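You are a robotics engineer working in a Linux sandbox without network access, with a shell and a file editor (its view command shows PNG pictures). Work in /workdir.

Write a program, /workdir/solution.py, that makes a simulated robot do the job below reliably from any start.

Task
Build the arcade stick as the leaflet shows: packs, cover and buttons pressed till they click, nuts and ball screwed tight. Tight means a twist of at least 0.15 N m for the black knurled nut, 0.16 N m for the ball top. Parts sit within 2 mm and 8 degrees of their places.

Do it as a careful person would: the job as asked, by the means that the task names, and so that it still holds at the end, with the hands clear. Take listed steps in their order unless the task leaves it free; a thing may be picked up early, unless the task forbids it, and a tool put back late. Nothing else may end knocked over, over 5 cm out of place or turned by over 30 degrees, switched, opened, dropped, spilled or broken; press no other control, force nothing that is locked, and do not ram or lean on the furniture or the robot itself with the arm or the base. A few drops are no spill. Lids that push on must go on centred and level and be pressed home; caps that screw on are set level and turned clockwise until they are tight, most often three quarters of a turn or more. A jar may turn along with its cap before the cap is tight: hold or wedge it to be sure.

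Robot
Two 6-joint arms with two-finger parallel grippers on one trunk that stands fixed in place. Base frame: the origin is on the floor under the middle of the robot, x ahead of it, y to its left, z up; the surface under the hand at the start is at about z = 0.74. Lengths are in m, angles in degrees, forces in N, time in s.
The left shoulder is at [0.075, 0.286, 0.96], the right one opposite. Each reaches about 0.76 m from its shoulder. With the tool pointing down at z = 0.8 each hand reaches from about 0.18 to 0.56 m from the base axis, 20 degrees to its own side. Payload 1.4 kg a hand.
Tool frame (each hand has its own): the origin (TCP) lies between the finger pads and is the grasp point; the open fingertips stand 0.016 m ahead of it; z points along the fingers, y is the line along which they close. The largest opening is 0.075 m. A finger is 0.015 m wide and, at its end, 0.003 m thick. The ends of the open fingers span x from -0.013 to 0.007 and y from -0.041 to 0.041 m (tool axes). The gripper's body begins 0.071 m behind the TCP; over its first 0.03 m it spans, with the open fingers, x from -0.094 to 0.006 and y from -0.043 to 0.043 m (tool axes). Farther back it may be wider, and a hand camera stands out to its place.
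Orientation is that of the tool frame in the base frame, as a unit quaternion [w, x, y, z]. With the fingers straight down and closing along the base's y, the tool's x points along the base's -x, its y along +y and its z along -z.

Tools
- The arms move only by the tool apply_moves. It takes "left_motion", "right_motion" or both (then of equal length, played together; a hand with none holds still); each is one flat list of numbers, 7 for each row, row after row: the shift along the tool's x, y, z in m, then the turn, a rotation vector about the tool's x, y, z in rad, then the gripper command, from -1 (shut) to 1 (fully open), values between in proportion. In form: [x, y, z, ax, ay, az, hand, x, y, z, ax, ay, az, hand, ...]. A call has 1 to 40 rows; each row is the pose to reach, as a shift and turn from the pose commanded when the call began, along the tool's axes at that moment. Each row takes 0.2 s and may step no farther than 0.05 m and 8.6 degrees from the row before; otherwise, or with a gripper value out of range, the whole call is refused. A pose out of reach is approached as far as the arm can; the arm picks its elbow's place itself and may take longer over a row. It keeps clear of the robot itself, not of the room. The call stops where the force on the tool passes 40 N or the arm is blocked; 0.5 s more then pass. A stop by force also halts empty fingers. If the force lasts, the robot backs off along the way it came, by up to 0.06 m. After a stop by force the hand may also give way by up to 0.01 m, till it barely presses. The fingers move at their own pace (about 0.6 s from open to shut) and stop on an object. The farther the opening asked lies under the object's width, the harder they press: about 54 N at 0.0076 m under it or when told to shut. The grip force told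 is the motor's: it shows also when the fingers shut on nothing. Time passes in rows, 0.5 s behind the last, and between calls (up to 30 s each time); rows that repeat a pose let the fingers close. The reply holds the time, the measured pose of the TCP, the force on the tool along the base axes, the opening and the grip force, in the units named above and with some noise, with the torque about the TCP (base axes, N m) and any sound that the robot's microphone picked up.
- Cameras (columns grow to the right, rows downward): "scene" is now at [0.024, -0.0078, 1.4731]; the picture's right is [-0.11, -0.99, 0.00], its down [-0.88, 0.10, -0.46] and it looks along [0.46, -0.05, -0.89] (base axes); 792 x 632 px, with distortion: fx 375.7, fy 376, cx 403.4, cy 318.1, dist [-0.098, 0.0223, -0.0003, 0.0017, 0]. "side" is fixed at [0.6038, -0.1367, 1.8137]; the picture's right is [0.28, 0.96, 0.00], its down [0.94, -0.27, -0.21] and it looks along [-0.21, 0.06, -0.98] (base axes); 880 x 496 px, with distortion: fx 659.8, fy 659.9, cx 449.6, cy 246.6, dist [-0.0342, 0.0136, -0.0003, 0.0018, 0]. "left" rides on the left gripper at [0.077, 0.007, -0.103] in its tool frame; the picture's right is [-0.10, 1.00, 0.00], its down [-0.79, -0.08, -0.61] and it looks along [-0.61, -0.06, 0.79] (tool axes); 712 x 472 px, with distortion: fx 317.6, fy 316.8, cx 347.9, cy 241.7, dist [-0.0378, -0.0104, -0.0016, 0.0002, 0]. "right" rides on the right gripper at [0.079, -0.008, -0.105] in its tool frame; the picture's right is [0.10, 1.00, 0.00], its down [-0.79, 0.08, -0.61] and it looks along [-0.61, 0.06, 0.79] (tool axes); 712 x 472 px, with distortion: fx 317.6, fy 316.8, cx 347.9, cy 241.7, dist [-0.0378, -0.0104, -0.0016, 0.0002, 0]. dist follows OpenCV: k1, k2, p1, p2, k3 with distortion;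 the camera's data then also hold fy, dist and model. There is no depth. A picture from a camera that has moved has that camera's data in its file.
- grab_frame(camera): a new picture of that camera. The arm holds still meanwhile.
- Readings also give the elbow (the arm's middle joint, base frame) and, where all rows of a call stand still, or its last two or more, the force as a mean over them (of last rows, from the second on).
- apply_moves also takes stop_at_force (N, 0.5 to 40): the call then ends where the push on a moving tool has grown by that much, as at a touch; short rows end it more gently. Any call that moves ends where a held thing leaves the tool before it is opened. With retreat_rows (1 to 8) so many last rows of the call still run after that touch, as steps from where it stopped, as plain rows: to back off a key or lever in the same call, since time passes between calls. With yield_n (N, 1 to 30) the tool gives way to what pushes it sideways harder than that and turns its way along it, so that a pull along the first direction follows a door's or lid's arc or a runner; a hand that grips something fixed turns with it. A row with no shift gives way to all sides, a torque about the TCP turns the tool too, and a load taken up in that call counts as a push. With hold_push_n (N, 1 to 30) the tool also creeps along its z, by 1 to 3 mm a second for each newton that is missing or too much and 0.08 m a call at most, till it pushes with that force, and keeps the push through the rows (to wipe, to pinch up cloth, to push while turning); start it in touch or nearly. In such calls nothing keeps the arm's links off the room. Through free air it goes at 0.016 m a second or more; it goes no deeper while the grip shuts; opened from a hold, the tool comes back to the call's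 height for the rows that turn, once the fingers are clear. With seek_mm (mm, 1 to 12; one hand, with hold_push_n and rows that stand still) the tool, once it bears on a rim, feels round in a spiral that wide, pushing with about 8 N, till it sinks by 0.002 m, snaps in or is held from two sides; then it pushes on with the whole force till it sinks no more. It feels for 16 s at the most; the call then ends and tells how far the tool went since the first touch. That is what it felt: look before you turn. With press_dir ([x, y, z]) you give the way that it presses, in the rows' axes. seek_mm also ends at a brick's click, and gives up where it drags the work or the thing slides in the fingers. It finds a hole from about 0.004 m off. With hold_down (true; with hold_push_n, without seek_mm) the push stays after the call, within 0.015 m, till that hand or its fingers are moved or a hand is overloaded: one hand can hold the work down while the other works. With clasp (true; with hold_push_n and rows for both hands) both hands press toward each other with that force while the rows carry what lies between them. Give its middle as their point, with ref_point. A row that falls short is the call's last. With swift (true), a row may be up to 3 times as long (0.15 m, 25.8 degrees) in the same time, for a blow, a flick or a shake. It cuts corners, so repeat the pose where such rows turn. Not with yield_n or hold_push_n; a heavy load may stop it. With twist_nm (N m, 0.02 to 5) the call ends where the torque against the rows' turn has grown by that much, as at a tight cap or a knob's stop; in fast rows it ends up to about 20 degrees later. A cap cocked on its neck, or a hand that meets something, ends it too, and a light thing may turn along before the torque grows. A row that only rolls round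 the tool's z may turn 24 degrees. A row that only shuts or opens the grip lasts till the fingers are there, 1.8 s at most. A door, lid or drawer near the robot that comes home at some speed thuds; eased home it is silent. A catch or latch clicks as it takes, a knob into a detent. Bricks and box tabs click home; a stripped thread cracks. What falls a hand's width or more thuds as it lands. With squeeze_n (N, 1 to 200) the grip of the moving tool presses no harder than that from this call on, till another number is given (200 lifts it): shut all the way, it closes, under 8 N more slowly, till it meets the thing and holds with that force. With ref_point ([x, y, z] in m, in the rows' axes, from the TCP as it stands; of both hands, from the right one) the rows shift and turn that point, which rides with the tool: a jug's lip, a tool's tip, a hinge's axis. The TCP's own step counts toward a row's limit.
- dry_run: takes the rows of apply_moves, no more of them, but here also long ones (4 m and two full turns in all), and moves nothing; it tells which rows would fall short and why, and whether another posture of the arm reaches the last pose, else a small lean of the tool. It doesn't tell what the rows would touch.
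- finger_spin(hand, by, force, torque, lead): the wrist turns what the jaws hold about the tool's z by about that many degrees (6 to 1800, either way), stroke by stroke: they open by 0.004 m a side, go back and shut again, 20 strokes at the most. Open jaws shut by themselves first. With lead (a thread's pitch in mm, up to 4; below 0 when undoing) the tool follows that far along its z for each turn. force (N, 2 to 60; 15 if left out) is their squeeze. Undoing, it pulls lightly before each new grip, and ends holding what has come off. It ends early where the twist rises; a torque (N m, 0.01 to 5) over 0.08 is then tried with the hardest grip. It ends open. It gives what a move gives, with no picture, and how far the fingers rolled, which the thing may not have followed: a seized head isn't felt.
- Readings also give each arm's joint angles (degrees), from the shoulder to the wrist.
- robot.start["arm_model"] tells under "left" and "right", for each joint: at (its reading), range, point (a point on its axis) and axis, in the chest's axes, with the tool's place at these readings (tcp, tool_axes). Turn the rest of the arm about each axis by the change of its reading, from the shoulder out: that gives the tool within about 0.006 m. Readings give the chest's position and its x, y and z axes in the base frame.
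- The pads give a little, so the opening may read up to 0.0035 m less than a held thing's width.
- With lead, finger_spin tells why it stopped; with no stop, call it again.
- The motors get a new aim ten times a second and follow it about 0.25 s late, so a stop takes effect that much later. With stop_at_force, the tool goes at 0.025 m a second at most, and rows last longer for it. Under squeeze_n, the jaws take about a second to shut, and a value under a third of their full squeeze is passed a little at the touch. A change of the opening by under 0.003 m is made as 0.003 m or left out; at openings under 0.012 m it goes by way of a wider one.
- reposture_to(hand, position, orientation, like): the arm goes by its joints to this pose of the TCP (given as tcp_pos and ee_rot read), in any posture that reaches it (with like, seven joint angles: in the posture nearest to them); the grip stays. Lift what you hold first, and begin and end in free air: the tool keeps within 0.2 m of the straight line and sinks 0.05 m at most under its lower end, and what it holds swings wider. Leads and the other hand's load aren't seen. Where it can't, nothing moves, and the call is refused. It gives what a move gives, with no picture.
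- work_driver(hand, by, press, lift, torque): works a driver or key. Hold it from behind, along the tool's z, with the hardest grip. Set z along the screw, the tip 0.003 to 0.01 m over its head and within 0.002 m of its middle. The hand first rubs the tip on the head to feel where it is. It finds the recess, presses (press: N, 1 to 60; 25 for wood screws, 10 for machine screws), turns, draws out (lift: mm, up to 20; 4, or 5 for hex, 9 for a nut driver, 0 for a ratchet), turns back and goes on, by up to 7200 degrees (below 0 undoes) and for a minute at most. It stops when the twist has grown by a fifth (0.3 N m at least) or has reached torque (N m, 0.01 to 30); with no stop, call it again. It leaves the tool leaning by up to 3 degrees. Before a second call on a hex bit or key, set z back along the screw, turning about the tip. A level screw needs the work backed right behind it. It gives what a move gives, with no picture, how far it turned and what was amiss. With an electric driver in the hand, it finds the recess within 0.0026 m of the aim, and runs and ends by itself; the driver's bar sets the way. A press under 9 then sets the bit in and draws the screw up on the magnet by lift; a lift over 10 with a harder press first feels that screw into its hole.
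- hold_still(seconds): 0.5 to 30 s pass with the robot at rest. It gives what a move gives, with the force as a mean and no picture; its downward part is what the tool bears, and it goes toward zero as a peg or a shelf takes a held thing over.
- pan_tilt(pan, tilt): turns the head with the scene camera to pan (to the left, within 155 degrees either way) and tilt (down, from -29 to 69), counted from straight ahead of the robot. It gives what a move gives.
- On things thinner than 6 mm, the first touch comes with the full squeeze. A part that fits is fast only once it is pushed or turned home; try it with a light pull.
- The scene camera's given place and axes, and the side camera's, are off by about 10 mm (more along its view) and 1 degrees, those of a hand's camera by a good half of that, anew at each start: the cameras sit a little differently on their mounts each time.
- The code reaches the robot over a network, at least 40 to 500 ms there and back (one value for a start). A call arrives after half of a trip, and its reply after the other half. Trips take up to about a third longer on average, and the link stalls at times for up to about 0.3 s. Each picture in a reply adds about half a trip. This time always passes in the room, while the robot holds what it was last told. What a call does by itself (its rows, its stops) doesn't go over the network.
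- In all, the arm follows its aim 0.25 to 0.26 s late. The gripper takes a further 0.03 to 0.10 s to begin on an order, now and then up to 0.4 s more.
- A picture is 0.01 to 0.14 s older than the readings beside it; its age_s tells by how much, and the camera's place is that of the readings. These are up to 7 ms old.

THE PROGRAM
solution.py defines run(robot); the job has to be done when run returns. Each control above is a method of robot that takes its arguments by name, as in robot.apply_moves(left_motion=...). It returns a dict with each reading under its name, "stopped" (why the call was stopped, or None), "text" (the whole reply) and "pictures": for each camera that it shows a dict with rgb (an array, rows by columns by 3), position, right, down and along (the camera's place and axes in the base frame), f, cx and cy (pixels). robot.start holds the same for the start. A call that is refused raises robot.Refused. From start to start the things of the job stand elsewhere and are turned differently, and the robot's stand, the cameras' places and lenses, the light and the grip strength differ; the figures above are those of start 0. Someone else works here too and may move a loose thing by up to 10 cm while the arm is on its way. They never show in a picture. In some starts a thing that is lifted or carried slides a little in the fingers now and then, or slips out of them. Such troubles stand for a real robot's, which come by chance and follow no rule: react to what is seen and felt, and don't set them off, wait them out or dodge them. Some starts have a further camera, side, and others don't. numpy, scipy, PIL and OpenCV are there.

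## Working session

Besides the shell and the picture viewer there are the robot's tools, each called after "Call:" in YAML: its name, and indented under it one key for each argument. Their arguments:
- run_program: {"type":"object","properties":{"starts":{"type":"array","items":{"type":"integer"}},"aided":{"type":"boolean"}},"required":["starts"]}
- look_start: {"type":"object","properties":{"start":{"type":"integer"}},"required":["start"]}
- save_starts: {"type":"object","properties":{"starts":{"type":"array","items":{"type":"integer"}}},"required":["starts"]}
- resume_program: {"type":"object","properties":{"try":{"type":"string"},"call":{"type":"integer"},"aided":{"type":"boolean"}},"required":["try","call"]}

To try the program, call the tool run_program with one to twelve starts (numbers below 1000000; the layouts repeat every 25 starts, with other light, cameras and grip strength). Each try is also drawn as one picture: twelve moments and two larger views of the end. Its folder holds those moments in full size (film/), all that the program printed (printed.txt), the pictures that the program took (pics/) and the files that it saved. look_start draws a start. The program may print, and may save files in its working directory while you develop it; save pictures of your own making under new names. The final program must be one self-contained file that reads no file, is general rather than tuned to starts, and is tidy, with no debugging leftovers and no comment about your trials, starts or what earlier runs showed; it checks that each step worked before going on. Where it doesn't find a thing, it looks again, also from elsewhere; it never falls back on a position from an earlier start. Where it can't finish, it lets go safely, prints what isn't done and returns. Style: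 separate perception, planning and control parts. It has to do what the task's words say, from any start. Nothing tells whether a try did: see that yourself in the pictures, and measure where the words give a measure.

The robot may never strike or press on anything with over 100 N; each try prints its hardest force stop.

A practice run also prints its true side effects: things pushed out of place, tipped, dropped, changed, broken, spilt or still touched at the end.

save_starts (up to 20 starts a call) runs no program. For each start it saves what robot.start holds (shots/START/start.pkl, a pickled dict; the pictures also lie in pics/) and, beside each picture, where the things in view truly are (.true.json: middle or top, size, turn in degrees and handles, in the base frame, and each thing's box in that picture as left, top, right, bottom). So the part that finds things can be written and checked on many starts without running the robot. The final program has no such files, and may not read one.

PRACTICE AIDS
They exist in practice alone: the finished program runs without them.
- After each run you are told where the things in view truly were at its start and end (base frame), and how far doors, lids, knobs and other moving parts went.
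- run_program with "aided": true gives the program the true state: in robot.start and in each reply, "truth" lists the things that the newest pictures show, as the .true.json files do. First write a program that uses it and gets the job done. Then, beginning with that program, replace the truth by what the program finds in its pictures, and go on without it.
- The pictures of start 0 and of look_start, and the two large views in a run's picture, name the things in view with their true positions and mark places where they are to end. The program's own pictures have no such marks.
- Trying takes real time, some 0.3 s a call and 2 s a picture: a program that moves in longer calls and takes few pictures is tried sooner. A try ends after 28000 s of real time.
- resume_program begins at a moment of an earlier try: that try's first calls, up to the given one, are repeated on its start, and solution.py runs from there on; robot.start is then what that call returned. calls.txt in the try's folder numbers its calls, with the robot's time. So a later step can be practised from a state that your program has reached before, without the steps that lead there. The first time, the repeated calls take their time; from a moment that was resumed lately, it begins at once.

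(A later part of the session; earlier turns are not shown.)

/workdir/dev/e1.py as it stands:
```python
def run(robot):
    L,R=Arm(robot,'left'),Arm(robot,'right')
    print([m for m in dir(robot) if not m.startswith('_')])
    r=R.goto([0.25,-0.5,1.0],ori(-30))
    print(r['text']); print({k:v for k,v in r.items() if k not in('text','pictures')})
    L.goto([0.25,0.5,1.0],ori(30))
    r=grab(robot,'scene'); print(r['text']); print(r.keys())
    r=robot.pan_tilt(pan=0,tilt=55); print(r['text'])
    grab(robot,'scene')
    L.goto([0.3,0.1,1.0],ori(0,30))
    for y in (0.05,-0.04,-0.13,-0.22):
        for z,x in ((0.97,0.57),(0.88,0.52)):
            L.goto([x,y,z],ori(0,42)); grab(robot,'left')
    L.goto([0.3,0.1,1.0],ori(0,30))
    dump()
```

Call:
run_program:
  starts: [1285,1310,1335,1360,1298,1323,1348,1373,1398,1423,1448,1473]
  aided: true

```text
start 1285: the program ran to its end; ended at 117 s after 59 calls; force stops 0; side effects: stick nut1 is still touched; picture: runs/028_start1285/film.png
truly, at the start (base frame, m): lever unit middle [0.48, 0.245, 0.782], turned 37.0 degrees; shaft sleeve middle [0.376, 0.138, 0.762], turned 158.0 degrees; dust washer middle [0.335, 0.215, 0.758], turned -90.0 degrees; battery pack middle [0.392, 0.342, 0.755], turned -66.0 degrees; encoder module middle [0.392, 0.207, 0.757], turned 124.0 degrees; bay cover middle [0.24, 0.249, 0.755], turned -107.0 degrees; black knurled nut middle [0.232, -0.072, 0.755], turned -93.0 degrees; black knurled nut middle [0.212, 0.037, 0.749], turned 129.0 degrees; ball top middle [0.367, 0.271, 0.765], turned 0.0 degrees; small white button middle [0.334, -0.318, 0.762], turned -63.0 degrees; small orange button middle [0.48, -0.246, 0.762], turned 166.0 degrees;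 small white button middle [0.469, -0.387, 0.762], turned -126.0 degrees; large red button middle [0.557, -0.301, 0.756], turned 101.0 degrees; large yellow button middle [0.318, -0.25, 0.762], turned 167.0 degrees; large green button middle [0.413, -0.391, 0.762], turned 103.0 degrees; large blue button middle [0.25, -0.155, 0.762], turned -70.0 degrees
truly, at the end (base frame, m): lever unit middle [0.48, 0.245, 0.782], turned 37.0 degrees; shaft sleeve middle [0.376, 0.138, 0.762], turned 158.0 degrees; dust washer middle [0.335, 0.215, 0.758], turned -90.0 degrees; battery pack middle [0.392, 0.342, 0.755], turned -66.0 degrees; encoder module middle [0.392, 0.207, 0.757], turned 124.0 degrees; bay cover middle [0.24, 0.249, 0.755], turned -107.0 degrees; black knurled nut middle [0.232, -0.072, 0.755], turned -93.0 degrees; black knurled nut middle [0.251, 0.074, 0.791], turned -97.0 degrees; ball top middle [0.367, 0.271, 0.765], turned 0.0 degrees; small white button middle [0.334, -0.318, 0.762], turned -63.0 degrees; small orange button middle [0.48, -0.246, 0.762], turned 166.0 degrees; small white button middle [0.469, -0.387, 0.762], turned -126.0 degrees; large red button middle [0.557, -0.301, 0.756], turned 101.0 degrees; large yellow button middle [0.318, -0.25, 0.762], turned 167.0 degrees; large green button middle [0.413, -0.391, 0.762], turned 103.0 degrees; large blue button middle [0.25, -0.155, 0.762], turned -70.0 degrees

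start 1310: the program ran to its end; ended at 115 s after 59 calls; force stops 0; side effects: stick nut1 is still touched; picture: runs/028_start1310/film.png
truly, at the start (base frame, m): lever unit middle [0.48, 0.245, 0.782], turned 37.0 degrees; shaft sleeve middle [0.376, 0.138, 0.762], turned 158.0 degrees; dust washer middle [0.335, 0.215, 0.758], turned -90.0 degrees; battery pack middle [0.392, 0.342, 0.755], turned -66.0 degrees; encoder module middle [0.392, 0.207, 0.757], turned 124.0 degrees; bay cover middle [0.24, 0.249, 0.755], turned -107.0 degrees; black knurled nut middle [0.232, -0.072, 0.755], turned -93.0 degrees; black knurled nut middle [0.212, 0.037, 0.749], turned 129.0 degrees; ball top middle [0.367, 0.271, 0.765], turned 0.0 degrees; small white button middle [0.334, -0.318, 0.762], turned -63.0 degrees; small orange button middle [0.48, -0.246, 0.762], turned 166.0 degrees; small white button middle [0.469, -0.387, 0.762], turned -126.0 degrees; large red button middle [0.557, -0.301, 0.756], turned 101.0 degrees; large yellow button middle [0.318, -0.25, 0.762], turned 167.0 degrees; large green button middle [0.413, -0.391, 0.762], turned 103.0 degrees; large blue button middle [0.25, -0.155, 0.762], turned -70.0 degrees
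truly, at the end (base frame, m): lever unit middle [0.48, 0.245, 0.782], turned 37.0 degrees; shaft sleeve middle [0.376, 0.138, 0.762], turned 158.0 degrees; dust washer middle [0.335, 0.215, 0.758], turned -90.0 degrees; battery pack middle [0.392, 0.342, 0.755], turned -66.0 degrees; encoder module middle [0.392, 0.207, 0.757], turned 124.0 degrees; bay cover middle [0.24, 0.249, 0.755], turned -107.0 degrees; black knurled nut middle [0.232, -0.072, 0.755], turned -93.0 degrees; black knurled nut middle [0.25, 0.055, 0.792], turned -112.0 degrees; ball top middle [0.367, 0.271, 0.765], turned 0.0 degrees; small white button middle [0.334, -0.318, 0.762], turned -63.0 degrees; small orange button middle [0.48, -0.246, 0.762], turned 166.0 degrees; small white button middle [0.469, -0.387, 0.762], turned -126.0 degrees; large red button middle [0.557, -0.301, 0.756], turned 101.0 degrees; large yellow button middle [0.318, -0.25, 0.762], turned 167.0 degrees; large green button middle [0.413, -0.391, 0.762], turned 103.0 degrees; large blue button middle [0.25, -0.155, 0.762], turned -70.0 degrees

start 1335: the program ran to its end; ended at 134 s after 61 calls; force stops 0; side effects: stick nut1 is still touched; picture: runs/028_start1335/film.png
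truly, at the start (base frame, m): lever unit middle [0.48, 0.245, 0.782], turned 37.0 degrees; shaft sleeve middle [0.376, 0.138, 0.762], turned 158.0 degrees; dust washer middle [0.335, 0.215, 0.758], turned -90.0 degrees; battery pack middle [0.392, 0.342, 0.755], turned -66.0 degrees; encoder module middle [0.392, 0.207, 0.757], turned 124.0 degrees; bay cover middle [0.24, 0.249, 0.755], turned -107.0 degrees; black knurled nut middle [0.232, -0.072, 0.755], turned -93.0 degrees; black knurled nut middle [0.212, 0.037, 0.749], turned 129.0 degrees; ball top middle [0.367, 0.271, 0.765], turned 0.0 degrees; small white button middle [0.334, -0.318, 0.762], turned -63.0 degrees; small orange button middle [0.48, -0.246, 0.762], turned 166.0 degrees; small white button middle [0.469, -0.387, 0.762], turned -126.0 degrees; large red button middle [0.557, -0.301, 0.756], turned 101.0 degrees; large yellow button middle [0.318, -0.25, 0.762], turned 167.0 degrees; large green button middle [0.413, -0.391, 0.762], turned 103.0 degrees; large blue button middle [0.25, -0.155, 0.762], turned -70.0 degrees
truly, at the end (base frame, m): lever unit middle [0.48, 0.245, 0.782], turned 37.0 degrees; shaft sleeve middle [0.376, 0.138, 0.762], turned 158.0 degrees; dust washer middle [0.335, 0.215, 0.758], turned -90.0 degrees; battery pack middle [0.392, 0.342, 0.755], turned -66.0 degrees; encoder module middle [0.392, 0.207, 0.757], turned 124.0 degrees; bay cover middle [0.24, 0.249, 0.755], turned -107.0 degrees; black knurled nut middle [0.232, -0.072, 0.755], turned -93.0 degrees; black knurled nut middle [0.25, 0.049, 0.791], turned -107.0 degrees; ball top middle [0.367, 0.271, 0.765], turned 0.0 degrees; small white button middle [0.334, -0.318, 0.762], turned -63.0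 degrees; small orange button middle [0.48, -0.246, 0.762], turned 166.0 degrees; small white button middle [0.469, -0.387, 0.762], turned -126.0 degrees; large red button middle [0.557, -0.301, 0.756], turned 101.0 degrees; large yellow button middle [0.318, -0.25, 0.762], turned 167.0 degrees; large green button middle [0.413, -0.391, 0.762], turned 103.0 degrees; large blue button middle [0.25, -0.155, 0.762], turned -70.0 degrees

start 1360: the program ran to its end; ended at 148 s after 64 calls; force stops 0; side effects: stick nut1 is still touched; picture: runs/028_start1360/film.png
truly, at the start (base frame, m): lever unit middle [0.48, 0.245, 0.782], turned 37.0 degrees; shaft sleeve middle [0.376, 0.138, 0.762], turned 158.0 degrees; dust washer middle [0.335, 0.215, 0.758], turned -90.0 degrees; battery pack middle [0.392, 0.342, 0.755], turned -66.0 degrees; encoder module middle [0.392, 0.207, 0.757], turned 124.0 degrees; bay cover middle [0.24, 0.249, 0.755], turned -107.0 degrees; black knurled nut middle [0.232, -0.072, 0.755], turned -93.0 degrees; black knurled nut middle [0.212, 0.037, 0.749], turned 129.0 degrees; ball top middle [0.367, 0.271, 0.765], turned 0.0 degrees; small white button middle [0.334, -0.318, 0.762], turned -63.0 degrees; small orange button middle [0.48, -0.246, 0.762], turned 166.0 degrees; small white button middle [0.469, -0.387, 0.762], turned -126.0 degrees; large red button middle [0.557, -0.301, 0.756], turned 101.0 degrees; large yellow button middle [0.318, -0.25, 0.762], turned 167.0 degrees; large green button middle [0.413, -0.391, 0.762], turned 103.0 degrees; large blue button middle [0.25, -0.155, 0.762], turned -70.0 degrees
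truly, at the end (base frame, m): lever unit middle [0.48, 0.245, 0.782], turned 37.0 degrees; shaft sleeve middle [0.376, 0.138, 0.762], turned 158.0 degrees; dust washer middle [0.335, 0.215, 0.758], turned -90.0 degrees; battery pack middle [0.392, 0.342, 0.755], turned -66.0 degrees; encoder module middle [0.392, 0.207, 0.757], turned 124.0 degrees; bay cover middle [0.24, 0.249, 0.755], turned -107.0 degrees; black knurled nut middle [0.232, -0.072, 0.755], turned -93.0 degrees; black knurled nut middle [0.474, -0.308, 0.789], turned -100.0 degrees; ball top middle [0.367, 0.271, 0.765], turned 0.0 degrees; small white button middle [0.334, -0.318, 0.762], turned -63.0 degrees; small orange button middle [0.48, -0.246, 0.762], turned 166.0 degrees; small white button middle [0.469, -0.387, 0.762], turned -126.0 degrees; large red button middle [0.557, -0.301, 0.756], turned 101.0 degrees; large yellow button middle [0.318, -0.25, 0.762], turned 167.0 degrees; large green button middle [0.413, -0.391, 0.762], turned 103.0 degrees; large blue button middle [0.25, -0.155, 0.762], turned -70.0 degrees

start 1298: the program ran to its end; ended at 142 s after 65 calls; force stops 0; side effects: stick nut1 is still touched; picture: runs/028_start1298/film.png
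truly, at the start (base frame, m): lever unit middle [0.445, 0.325, 0.782], turned -90.0 degrees; shaft sleeve middle [0.454, 0.499, 0.746], turned 178.0 degrees; dust washer middle [0.335, 0.365, 0.758], turned -90.0 degrees; battery pack middle [0.485, 0.397, 0.757], turned -38.0 degrees; encoder module middle [0.397, 0.42, 0.757], turned -90.0 degrees; bay cover middle [0.27, 0.39, 0.755], turned -90.0 degrees; black knurled nut middle [0.26, 0.17, 0.755], turned -90.0 degrees; black knurled nut middle [0.217, 0.202, 0.75], turned -48.0 degrees; ball top middle [0.242, 0.276, 0.765], turned -136.0 degrees; small white button middle [0.325, -0.089, 0.762], turned 165.0 degrees; small orange button middle [0.521, -0.231, 0.762], turned 14.0 degrees; small white button middle [0.265, 0.125, 0.762], turned -174.0 degrees; large red button middle [0.357, -0.141, 0.762], turned 17.0 degrees; large yellow button middle [0.328, -0.196, 0.762], turned -110.0 degrees; large green button middle [0.265, 0.066, 0.762], turned -106.0 degrees; large blue button middle [0.26, -0.103, 0.762], turned -5.0 degrees
truly, at the end (base frame, m): lever unit middle [0.445, 0.325, 0.782], turned -90.0 degrees; shaft sleeve middle [0.454, 0.499, 0.746], turned 178.0 degrees; dust washer middle [0.335, 0.365, 0.758], turned -90.0 degrees; battery pack middle [0.458, 0.384, 0.757], turned -40.0 degrees; encoder module middle [0.397, 0.42, 0.757], turned -90.0 degrees; bay cover middle [0.27, 0.39, 0.755], turned -90.0 degrees; black knurled nut middle [0.26, 0.17, 0.755], turned -90.0 degrees; black knurled nut middle [0.453, 0.445, 0.793], turned -120.0 degrees; ball top middle [0.242, 0.276, 0.765], turned -136.0 degrees; small white button middle [0.325, -0.089, 0.762], turned 165.0 degrees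; small orange button middle [0.521, -0.231, 0.762], turned 14.0 degrees; small white button middle [0.265, 0.125, 0.762], turned -174.0 degrees; large red button middle [0.357, -0.141, 0.762], turned 17.0 degrees; large yellow button middle [0.328, -0.196, 0.762], turned -110.0 degrees; large green button middle [0.265, 0.066, 0.762], turned -106.0 degrees; large blue button middle [0.26, -0.103, 0.762], turned -5.0 degrees

start 1323: the program ran to its end; ended at 132 s after 63 calls; force stops 0; side effects: stick nut1 is still touched; picture: runs/028_start1323/film.png
truly, at the start (base frame, m): lever unit middle [0.445, 0.325, 0.782], turned -90.0 degrees; shaft sleeve middle [0.454, 0.499, 0.746], turned 178.0 degrees; dust washer middle [0.335, 0.365, 0.758], turned -90.0 degrees; battery pack middle [0.485, 0.397, 0.757], turned -38.0 degrees; encoder module middle [0.397, 0.42, 0.757], turned -90.0 degrees; bay cover middle [0.27, 0.39, 0.755], turned -90.0 degrees; black knurled nut middle [0.26, 0.17, 0.755], turned -90.0 degrees; black knurled nut middle [0.217, 0.202, 0.75], turned -48.0 degrees; ball top middle [0.242, 0.276, 0.765], turned -136.0 degrees; small white button middle [0.325, -0.089, 0.762], turned 165.0 degrees; small orange button middle [0.521, -0.231, 0.762], turned 14.0 degrees; small white button middle [0.265, 0.125, 0.762], turned -174.0 degrees; large red button middle [0.357, -0.141, 0.762], turned 17.0 degrees; large yellow button middle [0.328, -0.196, 0.762], turned -110.0 degrees; large green button middle [0.265, 0.066, 0.762], turned -106.0 degrees; large blue button middle [0.26, -0.103, 0.762], turned -5.0 degrees
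truly, at the end (base frame, m): lever unit middle [0.445, 0.325, 0.782], turned -90.0 degrees; shaft sleeve middle [0.454, 0.499, 0.746], turned 178.0 degrees; dust washer middle [0.335, 0.365, 0.758], turned -90.0 degrees; battery pack middle [0.485, 0.397, 0.757], turned -38.0 degrees; encoder module middle [0.397, 0.42, 0.757], turned -90.0 degrees; bay cover middle [0.27, 0.39, 0.755], turned -90.0 degrees; black knurled nut middle [0.26, 0.17, 0.755], turned -90.0 degrees; black knurled nut middle [0.259, 0.015, 0.793], turned -146.0 degrees; ball top middle [0.242, 0.276, 0.765], turned -136.0 degrees; small white button middle [0.325, -0.089, 0.762], turned 165.0 degrees; small orange button middle [0.521, -0.231, 0.762], turned 14.0 degrees; small white button middle [0.265, 0.125, 0.762], turned -174.0 degrees; large red button middle [0.357, -0.141, 0.762], turned 17.0 degrees; large yellow button middle [0.328, -0.196, 0.762], turned -110.0 degrees; large green button middle [0.265, 0.066, 0.762], turned -106.0 degrees; large blue button middle [0.26, -0.103, 0.762], turned -5.0 degrees

start 1348: the program ran to its end; ended at 133 s after 63 calls; force stops 0; side effects: stick nut1 is still touched; picture: runs/028_start1348/film.png
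truly, at the start (base frame, m): lever unit middle [0.445, 0.325, 0.782], turned -90.0 degrees; shaft sleeve middle [0.454, 0.499, 0.746], turned 178.0 degrees; dust washer middle [0.335, 0.365, 0.758], turned -90.0 degrees; battery pack middle [0.485, 0.397, 0.757], turned -38.0 degrees; encoder module middle [0.397, 0.42, 0.757], turned -90.0 degrees; bay cover middle [0.27, 0.39, 0.755], turned -90.0 degrees; black knurled nut middle [0.26, 0.17, 0.755], turned -90.0 degrees; black knurled nut middle [0.217, 0.202, 0.75], turned -48.0 degrees; ball top middle [0.242, 0.276, 0.765], turned -136.0 degrees; small white button middle [0.325, -0.089, 0.762], turned 165.0 degrees; small orange button middle [0.521, -0.231, 0.762], turned 14.0 degrees; small white button middle [0.265, 0.125, 0.762], turned -174.0 degrees; large red button middle [0.357, -0.141, 0.762], turned 17.0 degrees; large yellow button middle [0.328, -0.196, 0.762], turned -110.0 degrees; large green button middle [0.265, 0.066, 0.762], turned -106.0 degrees; large blue button middle [0.26, -0.103, 0.762], turned -5.0 degrees
truly, at the end (base frame, m): lever unit middle [0.445, 0.325, 0.782], turned -90.0 degrees; shaft sleeve middle [0.454, 0.499, 0.746], turned 178.0 degrees; battery pack middle [0.485, 0.397, 0.757], turned -38.0 degrees; encoder module middle [0.397, 0.42, 0.757], turned -90.0 degrees; bay cover middle [0.27, 0.39, 0.755], turned -90.0 degrees; black knurled nut middle [0.26, 0.17, 0.755], turned -90.0 degrees; black knurled nut middle [0.264, 0.017, 0.794], turned -146.0 degrees; ball top middle [0.242, 0.276, 0.765], turned -136.0 degrees; small white button middle [0.325, -0.089, 0.762], turned 165.0 degrees; small orange button middle [0.521, -0.231, 0.762], turned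 14.0 degrees; small white button middle [0.265, 0.125, 0.762], turned -174.0 degrees; large red button middle [0.357, -0.141, 0.762], turned 17.0 degrees; large yellow button middle [0.328, -0.196, 0.762], turned -110.0 degrees; large green button middle [0.265, 0.066, 0.762], turned -106.0 degrees; large blue button middle [0.26, -0.103, 0.762], turned -5.0 degrees; large green button middle [0.256, -0.274, 0.758], turned 120.0 degrees

start 1373: the program ran to its end; ended at 133 s after 63 calls; force stops 0; side effects: stick nut1 is still touched; picture: runs/028_start1373/film.png
truly, at the start (base frame, m): lever unit middle [0.445, 0.325, 0.782], turned -90.0 degrees; shaft sleeve middle [0.454, 0.499, 0.746], turned 178.0 degrees; dust washer middle [0.335, 0.365, 0.758], turned -90.0 degrees; battery pack middle [0.485, 0.397, 0.757], turned -38.0 degrees; encoder module middle [0.397, 0.42, 0.757], turned -90.0 degrees; bay cover middle [0.27, 0.39, 0.755], turned -90.0 degrees; black knurled nut middle [0.26, 0.17, 0.755], turned -90.0 degrees; black knurled nut middle [0.217, 0.202, 0.75], turned -48.0 degrees; ball top middle [0.242, 0.276, 0.765], turned -136.0 degrees; small white button middle [0.325, -0.089, 0.762], turned 165.0 degrees; small orange button middle [0.521, -0.231, 0.762], turned 14.0 degrees; small white button middle [0.265, 0.125, 0.762], turned -174.0 degrees; large red button middle [0.357, -0.141, 0.762], turned 17.0 degrees; large yellow button middle [0.328, -0.196, 0.762], turned -110.0 degrees; large green button middle [0.265, 0.066, 0.762], turned -106.0 degrees; large blue button middle [0.26, -0.103, 0.762], turned -5.0 degrees
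truly, at the end (base frame, m): lever unit middle [0.445, 0.325, 0.782], turned -90.0 degrees; shaft sleeve middle [0.454, 0.499, 0.746], turned 178.0 degrees; dust washer middle [0.335, 0.365, 0.758], turned -90.0 degrees; battery pack middle [0.485, 0.397, 0.757], turned -38.0 degrees; encoder module middle [0.397, 0.42, 0.757], turned -90.0 degrees; bay cover middle [0.27, 0.39, 0.755], turned -90.0 degrees; black knurled nut middle [0.26, 0.17, 0.755], turned -90.0 degrees; black knurled nut middle [0.26, 0.016, 0.793], turned -150.0 degrees; ball top middle [0.242, 0.276, 0.765], turned -136.0 degrees; small white button middle [0.325, -0.089, 0.762], turned 165.0 degrees; small orange button middle [0.521, -0.231, 0.762], turned 14.0 degrees; small white button middle [0.265, 0.125, 0.762], turned -174.0 degrees; large red button middle [0.357, -0.141, 0.762], turned 17.0 degrees; large yellow button middle [0.328, -0.196, 0.762], turned -110.0 degrees; large green button middle [0.265, 0.066, 0.762], turned -106.0 degrees; large blue button middle [0.26, -0.103, 0.762], turned -5.0 degrees

start 1398: the program ran to its end; ended at 117 s after 59 calls; force stops 0; side effects: stick nut1 is still touched; picture: runs/028_start1398/film.png
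truly, at the start (base frame, m): lever unit middle [0.445, 0.325, 0.782], turned -90.0 degrees; shaft sleeve middle [0.454, 0.499, 0.746], turned 178.0 degrees; dust washer middle [0.335, 0.365, 0.758], turned -90.0 degrees; battery pack middle [0.485, 0.397, 0.757], turned -38.0 degrees; encoder module middle [0.397, 0.42, 0.757], turned -90.0 degrees; bay cover middle [0.27, 0.39, 0.755], turned -90.0 degrees; black knurled nut middle [0.26, 0.17, 0.755], turned -90.0 degrees; black knurled nut middle [0.217, 0.202, 0.75], turned -48.0 degrees; ball top middle [0.242, 0.276, 0.765], turned -136.0 degrees; small white button middle [0.325, -0.089, 0.762], turned 165.0 degrees; small orange button middle [0.521, -0.231, 0.762], turned 14.0 degrees; small white button middle [0.265, 0.125, 0.762], turned -174.0 degrees; large red button middle [0.357, -0.141, 0.762], turned 17.0 degrees; large yellow button middle [0.328, -0.196, 0.762], turned -110.0 degrees; large green button middle [0.265, 0.066, 0.762], turned -106.0 degrees; large blue button middle [0.26, -0.103, 0.762], turned -5.0 degrees
truly, at the end (base frame, m): lever unit middle [0.445, 0.325, 0.782], turned -90.0 degrees; shaft sleeve middle [0.454, 0.499, 0.746], turned 178.0 degrees; dust washer middle [0.335, 0.365, 0.758], turned -90.0 degrees; battery pack middle [0.485, 0.397, 0.757], turned -38.0 degrees; encoder module middle [0.397, 0.42, 0.757], turned -90.0 degrees; bay cover middle [0.27, 0.39, 0.755], turned -90.0 degrees; black knurled nut middle [0.26, 0.17, 0.755], turned -90.0 degrees; black knurled nut middle [0.262, 0.007, 0.79], turned -146.0 degrees; ball top middle [0.242, 0.276, 0.765], turned -136.0 degrees; small white button middle [0.325, -0.089, 0.762], turned 165.0 degrees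; small orange button middle [0.521, -0.231, 0.762], turned 14.0 degrees; small white button middle [0.265, 0.125, 0.762], turned -174.0 degrees; large red button middle [0.357, -0.141, 0.762], turned 17.0 degrees; large yellow button middle [0.328, -0.196, 0.762], turned -110.0 degrees; large green button middle [0.265, 0.066, 0.762], turned -106.0 degrees; large blue button middle [0.26, -0.103, 0.762], turned -5.0 degrees

start 1423: the program ran to its end; ended at 136 s after 63 calls; force stops 0; side effects: stick nut1 is still touched; picture: runs/028_start1423/film.png
truly, at the start (base frame, m): lever unit middle [0.445, 0.325, 0.782], turned -90.0 degrees; shaft sleeve middle [0.454, 0.499, 0.746], turned 178.0 degrees; dust washer middle [0.335, 0.365, 0.758], turned -90.0 degrees; battery pack middle [0.485, 0.397, 0.757], turned -38.0 degrees; encoder module middle [0.397, 0.42, 0.757], turned -90.0 degrees; bay cover middle [0.27, 0.39, 0.755], turned -90.0 degrees; black knurled nut middle [0.26, 0.17, 0.755], turned -90.0 degrees; black knurled nut middle [0.217, 0.202, 0.75], turned -48.0 degrees; ball top middle [0.242, 0.276, 0.765], turned -136.0 degrees; small white button middle [0.325, -0.089, 0.762], turned 165.0 degrees; small orange button middle [0.521, -0.231, 0.762], turned 14.0 degrees; small white button middle [0.265, 0.125, 0.762], turned -174.0 degrees; large red button middle [0.357, -0.141, 0.762], turned 17.0 degrees; large yellow button middle [0.328, -0.196, 0.762], turned -110.0 degrees; large green button middle [0.265, 0.066, 0.762], turned -106.0 degrees; large blue button middle [0.26, -0.103, 0.762], turned -5.0 degrees
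truly, at the end (base frame, m): lever unit middle [0.445, 0.325, 0.782], turned -90.0 degrees; shaft sleeve middle [0.454, 0.499, 0.746], turned 178.0 degrees; dust washer middle [0.335, 0.365, 0.758], turned -90.0 degrees; battery pack middle [0.485, 0.397, 0.757], turned -38.0 degrees; encoder module middle [0.397, 0.42, 0.757], turned -90.0 degrees; bay cover middle [0.27, 0.39, 0.755], turned -90.0 degrees; black knurled nut middle [0.26, 0.17, 0.755], turned -90.0 degrees; black knurled nut middle [0.261, 0.015, 0.794], turned -127.0 degrees; ball top middle [0.242, 0.276, 0.765], turned -136.0 degrees; small white button middle [0.325, -0.089, 0.762], turned 165.0 degrees; small orange button middle [0.521, -0.231, 0.762], turned 14.0 degrees; small white button middle [0.265, 0.125, 0.762], turned -174.0 degrees; large red button middle [0.357, -0.141, 0.762], turned 17.0 degrees; large yellow button middle [0.328, -0.196, 0.762], turned -110.0 degrees; large green button middle [0.265, 0.066, 0.762], turned -106.0 degrees; large blue button middle [0.26, -0.103, 0.762], turned -5.0 degrees

start 1448: the program ran to its end; ended at 145 s after 61 calls; force stops 0; side effects: stick nut1 is still touched; picture: runs/028_start1448/film.png
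truly, at the start (base frame, m): lever unit middle [0.445, 0.325, 0.782], turned -90.0 degrees; shaft sleeve middle [0.454, 0.499, 0.746], turned 178.0 degrees; dust washer middle [0.335, 0.365, 0.758], turned -90.0 degrees; battery pack middle [0.485, 0.397, 0.757], turned -38.0 degrees; encoder module middle [0.397, 0.42, 0.757], turned -90.0 degrees; bay cover middle [0.27, 0.39, 0.755], turned -90.0 degrees; black knurled nut middle [0.26, 0.17, 0.755], turned -90.0 degrees; black knurled nut middle [0.217, 0.202, 0.75], turned -48.0 degrees; ball top middle [0.242, 0.276, 0.765], turned -136.0 degrees; small white button middle [0.325, -0.089, 0.762], turned 165.0 degrees; small orange button middle [0.521, -0.231, 0.762], turned 14.0 degrees; small white button middle [0.265, 0.125, 0.762], turned -174.0 degrees; large red button middle [0.357, -0.141, 0.762], turned 17.0 degrees; large yellow button middle [0.328, -0.196, 0.762], turned -110.0 degrees; large green button middle [0.265, 0.066, 0.762], turned -106.0 degrees; large blue button middle [0.26, -0.103, 0.762], turned -5.0 degrees
truly, at the end (base frame, m): lever unit middle [0.445, 0.325, 0.782], turned -90.0 degrees; shaft sleeve middle [0.454, 0.499, 0.746], turned 178.0 degrees; dust washer middle [0.335, 0.365, 0.758], turned -90.0 degrees; battery pack middle [0.485, 0.397, 0.757], turned -38.0 degrees; encoder module middle [0.397, 0.42, 0.757], turned -90.0 degrees; bay cover middle [0.27, 0.39, 0.755], turned -90.0 degrees; black knurled nut middle [0.26, 0.17, 0.755], turned -90.0 degrees; black knurled nut middle [0.45, 0.445, 0.794], turned -112.0 degrees; ball top middle [0.242, 0.276, 0.765], turned -136.0 degrees; small white button middle [0.325, -0.089, 0.762], turned 165.0 degrees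; small orange button middle [0.521, -0.231, 0.762], turned 14.0 degrees; small white button middle [0.265, 0.125, 0.762], turned -174.0 degrees; large red button middle [0.357, -0.141, 0.762], turned 17.0 degrees; large yellow button middle [0.328, -0.196, 0.762], turned -110.0 degrees; large green button middle [0.265, 0.066, 0.762], turned -106.0 degrees; large blue button middle [0.26, -0.103, 0.762], turned -5.0 degrees

start 1473: the program ran to its end; ended at 159 s after 63 calls; force stops 0; side effects: stick nut1 is still touched; picture: runs/028_start1473/film.png
truly, at the start (base frame, m): lever unit middle [0.445, 0.325, 0.782], turned -90.0 degrees; shaft sleeve middle [0.454, 0.499, 0.746], turned 178.0 degrees; dust washer middle [0.335, 0.365, 0.758], turned -90.0 degrees; battery pack middle [0.485, 0.397, 0.757], turned -38.0 degrees; encoder module middle [0.397, 0.42, 0.757], turned -90.0 degrees; bay cover middle [0.27, 0.39, 0.755], turned -90.0 degrees; black knurled nut middle [0.26, 0.17, 0.755], turned -90.0 degrees; black knurled nut middle [0.217, 0.202, 0.75], turned -48.0 degrees; ball top middle [0.242, 0.276, 0.765], turned -136.0 degrees; small white button middle [0.325, -0.089, 0.762], turned 165.0 degrees; small orange button middle [0.521, -0.231, 0.762], turned 14.0 degrees; small white button middle [0.265, 0.125, 0.762], turned -174.0 degrees; large red button middle [0.357, -0.141, 0.762], turned 17.0 degrees; large yellow button middle [0.328, -0.196, 0.762], turned -110.0 degrees; large green button middle [0.265, 0.066, 0.762], turned -106.0 degrees; large blue button middle [0.26, -0.103, 0.762], turned -5.0 degrees
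truly, at the end (base frame, m): lever unit middle [0.445, 0.325, 0.782], turned -90.0 degrees; shaft sleeve middle [0.454, 0.499, 0.746], turned 178.0 degrees; dust washer middle [0.335, 0.365, 0.758], turned -90.0 degrees; battery pack middle [0.485, 0.397, 0.757], turned -38.0 degrees; encoder module middle [0.397, 0.42, 0.757], turned -90.0 degrees; bay cover middle [0.27, 0.39, 0.755], turned -90.0 degrees; black knurled nut middle [0.26, 0.17, 0.755], turned -90.0 degrees; black knurled nut middle [0.26, 0.015, 0.794], turned -149.0 degrees; ball top middle [0.242, 0.276, 0.765], turned -136.0 degrees; small white button middle [0.325, -0.089, 0.762], turned 165.0 degrees; small orange button middle [0.521, -0.231, 0.762], turned 14.0 degrees; small white button middle [0.265, 0.125, 0.762], turned -174.0 degrees; large red button middle [0.357, -0.141, 0.762], turned 17.0 degrees; large yellow button middle [0.328, -0.196, 0.762], turned -110.0 degrees; large green button middle [0.265, 0.066, 0.762], turned -106.0 degrees; large blue button middle [0.26, -0.103, 0.762], turned -5.0 degrees
```

```bash
cd /workdir; python3 /tmp/e1.py 028 LEDGE | cut -c1-190; grep -h "MISHAP\|>>" runs/028*/say.txt | cut -c1-150 | head
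```

```text
## 1285
37 T(232 -072 755 -93.0 0 212 037 749 129.0 43) r c9.5 lean15 w22 normal |-1,-0,-1 grip 20.5 54.3N set tilt 42
52 T(232 -072 755 -93.0 0 25 076 755 -97.0 0) l c0.0 lean0 w22 normal |0,-0,0 grip 20.5 54.7N GOT knurled nut
## 1298
38 T(26 17 755 -90 0 217 202 75 -48.0 46) l c10.9 lean6 w22 normal |-1,-0,0 grip 20.5 51.6N set tilt 42
54 T(26 17 755 -90 0 45 444 757 -112.0 42) l c0.9 lean27 w22 normal |0,1,2 |2,1,2 |2,0,1 grip 20.5 51.8N GOT knurled nut
## 1310
35 T(232 -072 755 -93.0 0 212 037 749 129.0 43) r c9.4 lean15 w22 normal |2,-1,-0 grip 20.5 53.8N set tilt 42
52 T(232 -072 755 -93.0 0 249 057 757 -112.0 43) l c1.1 lean21 w22 normal |-0,-2,-0 grip 20.5 54.4N GOT knurled nut
## 1323
38 T(26 17 755 -90 0 217 202 75 -48.0 46) l c10.9 lean7 w22 normal |-0,-1,-0 grip 20.2 51.8N set tilt 42
56 T(26 17 755 -90 0 259 016 757 -146.0 43) l c0.9 lean28 w22 normal |-1,-0,-0 grip 20.4 52.0N GOT knurled nut
## 1335
39 T(232 -072 755 -93.0 0 212 037 749 129.0 43) r c9.4 lean6 w22 normal |-1,-0,0 grip 20.4 53.8N set tilt 42
54 T(232 -072 755 -93.0 0 249 051 755 -107.0 0) l c0.0 lean0 w22 normal |-0,-0,0 grip 20.6 54.0N GOT knurled nut
## 1348
38 T(26 17 755 -90 0 217 202 75 -48.0 46) l c9.6 lean5 w22 normal |1,-1,0 grip 20.4 52.1N set tilt 42
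56 T(26 17 755 -90 0 261 017 758 -148.0 47) l c0.9 lean28 w22 normal |1,-2,1 grip 20.4 52.3N GOT knurled nut
## 1360
43 T(232 -072 755 -93.0 0 212 037 749 129.0 43) r c9.0 lean15 w22 normal |-0,-0,0 grip 20.8 54.0N set tilt 42
57 T(232 -072 755 -93.0 0 475 -308 755 -100 0) r c0.5 lean15 w22 normal |1,-1,1 grip 20.8 54.5N GOT knurled nut
## 1373
38 T(26 17 755 -90 0 217 202 75 -48.0 46) l c10.9 lean7 w22 normal |1,-1,-0 grip 20.5 51.8N set tilt 42
56 T(26 17 755 -90 0 26 017 758 -150 47) l c0.9 lean28 w22 normal |-0,-0,-0 grip 20.5 52.3N GOT knurled nut
## 1398
38 T(26 17 755 -90 0 217 202 75 -48.0 46) l c10.9 lean7 w22 normal |-0,-0,0 grip 20.7 52.1N set tilt 42
52 T(26 17 755 -90 0 26 009 755 -147.0 0) l c0.0 lean0 w22 normal |2,-1,-0 grip 20.5 52.2N GOT knurled nut
## 1423
38 T(26 17 755 -90 0 217 202 75 -48.0 46) l c10.9 lean6 w22 normal |1,-1,-0 grip 20.5 51.8N set tilt 42
56 T(26 17 755 -90 0 261 015 757 -127.0 43) l c0.9 lean27 w22 normal |-1,0,-1 grip 20.7 52.0N GOT knurled nut
## 1448
38 T(26 17 755 -90 0 217 202 75 -48.0 46) l c10.8 lean7 w22 normal |0,-0,-0 grip 20.4 52.0N set tilt 42
54 T(26 17 755 -90 0 449 444 757 -113.0 42) l c0.9 lean27 w22 normal |-0,0,0 grip 20.4 52.0N GOT knurled nut
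## 1473
38 T(26 17 755 -90 0 217 202 75 -48.0 46) l c10.7 lean7 w22 normal |-1,-1,-1 grip 20.5 51.5N set tilt 42
56 T(26 17 755 -90 0 26 015 758 -149.0 47) l c1.2 lean25 w22 normal |-1,-1,0 grip 20.2 51.8N GOT knurled nut
```

```bash
cd /workdir; cp -r src /tmp/src_028; cat dev/p2.sh; (bash dev/p2.sh dev/t_plan.py > /tmp/plan.txt 2>&1 &) ; head -c 600 runs/028_start1285/calls.txt; echo; sed -n '/dropping/,$p' runs/026_start1011/say.txt | cut -c1-170 | head -30; echo; sed -n '/dropping/,$p' runs/026_start1260/say.txt | cut -c1-170 | head -40
```

```text
export OMP_NUM_THREADS=1 OPENBLAS_NUM_THREADS=1; s=$1; shift; (python3 $s 0 2 "$@" > /tmp/o0 2>&1 & python3 $s 1 2 "$@" > /tmp/o1 2>&1; wait); sort -s -n -k1,1 /tmp/o0 /tmp/o1
1 1.1 s reposture_to
2 3.7 s apply_moves
3 4.5 s reposture_to
4 7.1 s apply_moves
5 8.2 s pan_tilt
6 8.4 s grab_frame
7 16.6 s apply_moves
8 16.7 s grab_frame
9 19.0 s apply_moves
10 19.1 s grab_frame
11 20.4 s apply_moves
12 20.6 s grab_frame
13 22.7 s apply_moves
14 22.8 s grab_frame
15 25.2 s apply_moves
16 25.3 s grab_frame
17 27.4 s apply_moves
18 27.5 s grab_frame
19 30.5 s apply_moves
20 33.5 s apply_moves
21 33.6 s grab_frame
22 35.8 s apply_moves
23 35.9 s grab_frame
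24 38.6 s apply_moves
25 39.0 s grab_frame
26 42.2 s apply_moves
27 42.4 s grab_frame
28 44.8 s apply_moves
29 44.9 s g
78 180s dropping at tilt 82 [ 0.5  -0.26  0.88]
86 197s case [451.49  68.9  794.33] support 0.91
92 208s identify bay cover -> bay cover views 1 rivals 1 score 1.05 tilt 177 slant 16 [-41.63 -33.86   8.22] [560.8  377.01 755.22]
92 208s identify knurled nut -> knurled nut views 1 rivals 0 score 1.35 tilt 0 slant 33 [-0.81  0.36  0.94] [466.31 367.66 755.08]
94 213s identify bay cover -> bay cover views 1 rivals 1 score 0.49 tilt 0 slant 32 [-5.14 -3.88 -0.21] [555.65 373.13 755.01]
94 213s identify battery pack -> battery pack views 1 rivals 0 score 1.70 tilt 13 slant 44 [-1.07 -2.4   5.71] [482.76 447.09 754.71]
96 221s identify bay cover -> bay cover views 1 rivals 1 score 0.85 tilt 77 slant 47 [-43.97 -78.6    5.29] [516.83 298.41 760.5 ]
98 226s identify bay cover -> bay cover views 1 rivals 0 score 1.06 tilt 1 slant 41 [ -7.32 -62.43  -4.47] [509.51 235.99 756.04]
98 226s   TRUTH [([0.541, -0.202, 0.768], 18.0, 48)]
98 226s rough left [ 49.31 -16.67 -18.36  -4.     2.88   0.83] inf
98 226s rough right [ 49.31 -16.67 -18.36  -4.     2.88   0.83] inf
98 226s MISHAP no hand can take the bay cover 
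102 232s identify bay cover -> bay cover views 1 rivals 0 score 1.11 tilt 179 slant 33 [ 5.16  3.07 -0.13] [514.66 239.06 755.91]
104 235s identify bay cover -> bay cover views 1 rivals 1 score 0.59 tilt 0 slant 35 [-49.26   4.98  -0.77] [465.4  244.04 755.14]
106 241s identify bay cover -> bay cover views 1 rivals 1 score 0.91 tilt 28 slant 68 [ 48.02 -60.47  49.35] [562.68 178.58 805.26]
108 247s identify bay cover -> bay cover views 1 rivals 1 score 0.77 tilt 86 slant 8 [ -3.64 -60.44  -0.65] [559.04 118.15 804.62]
111 259s identify bay cover -> bay cover views 1 rivals 0 score 1.24 tilt 69 slant 51 [ 32.94  39.44 -54.06] [591.98 157.59 750.56]
111 259s   TRUTH [([0.541, -0.202, 0.768], 18.0, 48)]
111 259s rough left [ 49.31 -16.67 -18.36  -4.     2.88   0.83] inf
111 259s rough right [ 49.31 -16.67 -18.36  -4.     2.88   0.83] inf
111 259s MISHAP no hand can take the bay cover 
116 276s identify bay cover -> bay cover views 1 rivals 0 score 1.27 tilt 179 slant 35 [ 11.79 -32.03  -3.83] [603.78 125.57 746.73]
118 281s identify bay cover -> bay cover views 2 rivals 0 score 0.71 tilt 179 slant 40 [-0.05 -0.49  0.21] [603.73 125.07 746.94]
120 287s identify bay cover -> bay cover views 3 rivals 0 score 0.71 tilt 180 slant 40 [-0.08  1.04  0.1 ] [603.65 126.12 747.04]
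120 287s   TRUTH [([0.541, -0.202, 0.768], 18.0, 48)]
120 287s rough left [ 49.31 -16.67 -18.36  -4.     2.88   0.83] inf
120 287s rough right [ 49.31 -16.67 -18.36  -4.     2.88   0.83] inf
120 287s MISHAP no hand can take the bay cover 
124 297s identify bay cover -> bay cover views 1 rivals 1 score 1.16 tilt 152 slant 46 [ 43.49 -15.95   9.22] [647.14 110.17 756.26]
126 302s identify bay cover -> bay cover views 1 rivals 0 score 0.84 tilt 130 slant 47 [-16.53   1.52  14.72] [630.6  111.68 770.97]

80 168s dropping at tilt 93 [ 0.49 -0.32  0.86]
87 183s identify bay cover -> bay cover views 1 rivals 0 score 1.06 tilt 65 slant 27 [-36.9    8.29   4.28] [ 426.31 -212.01  809.28]
87 183s identify red button -> red button views 1 rivals 0 score 0.89 tilt 1 slant 16 [-1.17  0.76  0.03] [ 415.9  -242.39  762.53]
87 183s identify orange button -> orange button views 1 rivals 0 score 1.92 tilt 0 slant 16 [-1.97  1.19 -0.04] [ 481.77 -248.88  762.46]
89 188s identify bay cover -> bay cover views 1 rivals 1 score 0.65 tilt 90 slant 27 [  4.63   8.51 -40.38] [ 430.94 -203.5   768.9 ]
89 188s identify yellow button -> yellow button views 1 rivals 0 score 1.84 tilt 1 slant 39 [-1.53  1.47  0.03] [ 409.59 -305.41  762.53]
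91 194s identify bay cover -> bay cover views 1 rivals 1 score 1.19 tilt 119 slant 39 [  1.23   9.86 -10.87] [ 427.54 -202.15  798.41]
93 199s identify bay cover -> bay cover views 1 rivals 0 score 0.60 tilt 0 slant 33 [ 25.06   2.41 -43.47] [ 452.6  -199.74  754.95]
95 206s identify bay cover -> bay cover views 1 rivals 0 score 0.92 tilt 161 slant 55 [ 55.86 106.59   6.06] [483.4  -95.56 804.47]
95 206s   TRUTH [([0.48, -0.33, 0.808], -42.0, 90)]
95 206s rough left [-90.81  37.28  -0.68   4.56   0.03  -0.16] 3.0180275473277693
95 206s rough right [89.34  3.93  0.11  6.22  1.5   0.02] 1.5511675988516094
95 206s take bay cover right cost 1.6 lean 1 width 0.045 rough True
98 215s identify bay cover -> bay cover views 1 rivals 2 score 0.40 tilt 164 slant 14 [ -0.32 -28.64 -30.18] [ 483.09 -124.2   774.29]
98 215s MISHAP the bay cover is no longer where it was 
102 223s identify bay cover -> bay cover views 1 rivals 0 score 0.71 tilt 173 slant 49 [-6.11 52.3  34.69] [477.3  -43.25 839.16]
104 229s identify bay cover -> bay cover views 1 rivals 0 score 1.11 tilt 70 slant 33 [ 50.16  24.39 -45.76] [533.56 -71.16 758.71]
107 240s identify bay cover -> bay cover views 2 rivals 3 score 0.91 tilt 111 slant 45 [ 2.34 -0.47 -3.77] [535.9  -71.64 754.94]
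110 252s identify bay cover -> bay cover views 3 rivals 2 score 0.76 tilt 73 slant 40 [-0.69 -0.02  1.85] [535.21 -71.66 756.79]
113 266s identify bay cover -> bay cover views 1 rivals 0 score 1.27 tilt 143 slant 15 [-14.98  -8.66  -1.67] [520.23 -80.32 755.12]
116 279s identify bay cover -> bay cover views 1 rivals 0 score 0.88 tilt 178 slant 32 [ 1.82 -0.99  0.03] [522.05 -81.3  755.16]
119 288s identify bay cover -> bay cover views 1 rivals 0 score 1.19 tilt 164 slant 41 [  4.19  20.32 -11.8 ] [526.25 -60.98 743.36]
122 302s identify bay cover -> bay cover views 2 rivals 0 score 1.04 tilt 162 slant 13 [ 0.95  0.58 -1.95] [527.2  -60.41 741.41]
124 309s identify bay cover -> bay cover views 3 rivals 0 score 0.82 tilt 164 slant 33 [ 0.11  0.71 -0.16] [527.31 -59.7  741.25]
124 309s   TRUTH [([0.48, -0.33, 0.808], -42.0, 90)]
124 309s rough left [ 49.31 -16.67 -18.36  -4.     2.88   0.83] inf
124 309s rough right [ 49.31 -16.67 -18.36  -4.     2.88   0.83] inf
124 309s MISHAP no hand can take the bay cover 
128 320s identify bay cover -> bay cover views 1 rivals 0 score 1.00 tilt 173 slant 33 [-0.63  1.31  0.34] [526.68 -58.39 741.59]
131 329s identify bay cover -> bay cover views 1 rivals 0 score 1.40 tilt 175 slant 39 [ 0.33 -2.96 -2.22] [527.01 -61.35 739.36]
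134 337s identify bay cover -> bay cover views 2 rivals 0 score 0.83 tilt 165 slant 33 [ 1.18  8.07 -4.72] [528.19 -53.28 734.64]
137 349s identify bay cover -> bay cover views 3 rivals 0 score 0.72 tilt 166 slant 40 [ 0.76 -0.82  0.07] [528.95 -54.1  734.71]
137 349s   TRUTH [([0.48, -0.33, 0.808], -42.0, 90)]
137 349s rough left [ 49.31 -16.67 -18.36  -4.     2.88   0.83] inf
137 349s rough right [ 49.31 -16.67 -18.36  -4.     2.88   0.83] inf
137 349s MISHAP no hand can take the bay cover 
142 360s identify bay cover -> bay cover views 1 rivals 1 score 1.01 tilt 132 slant 31 [ 34.38  29.74 -92.59] [563.33 -24.36 642.12]
145 370s identify bay cover -> bay cover views 1 rivals 1 score 0.85 tilt 100 slant 37 [-14.41  14.85   9.42] [548.92  -9.51 651.54]
148 383s identify bay cover -> bay cover views 1 rivals 1 score 0.60 tilt 41 slant 31 [ -1.13  22.82 -10.03] [547.79  13.31 641.51]
150 390s identify bay cover -> bay cover views 1 rivals 0 score 0.96 tilt 126 slant 61 [ 20.06 -29.25 115.19] [568.98 -38.76 766.73]
```

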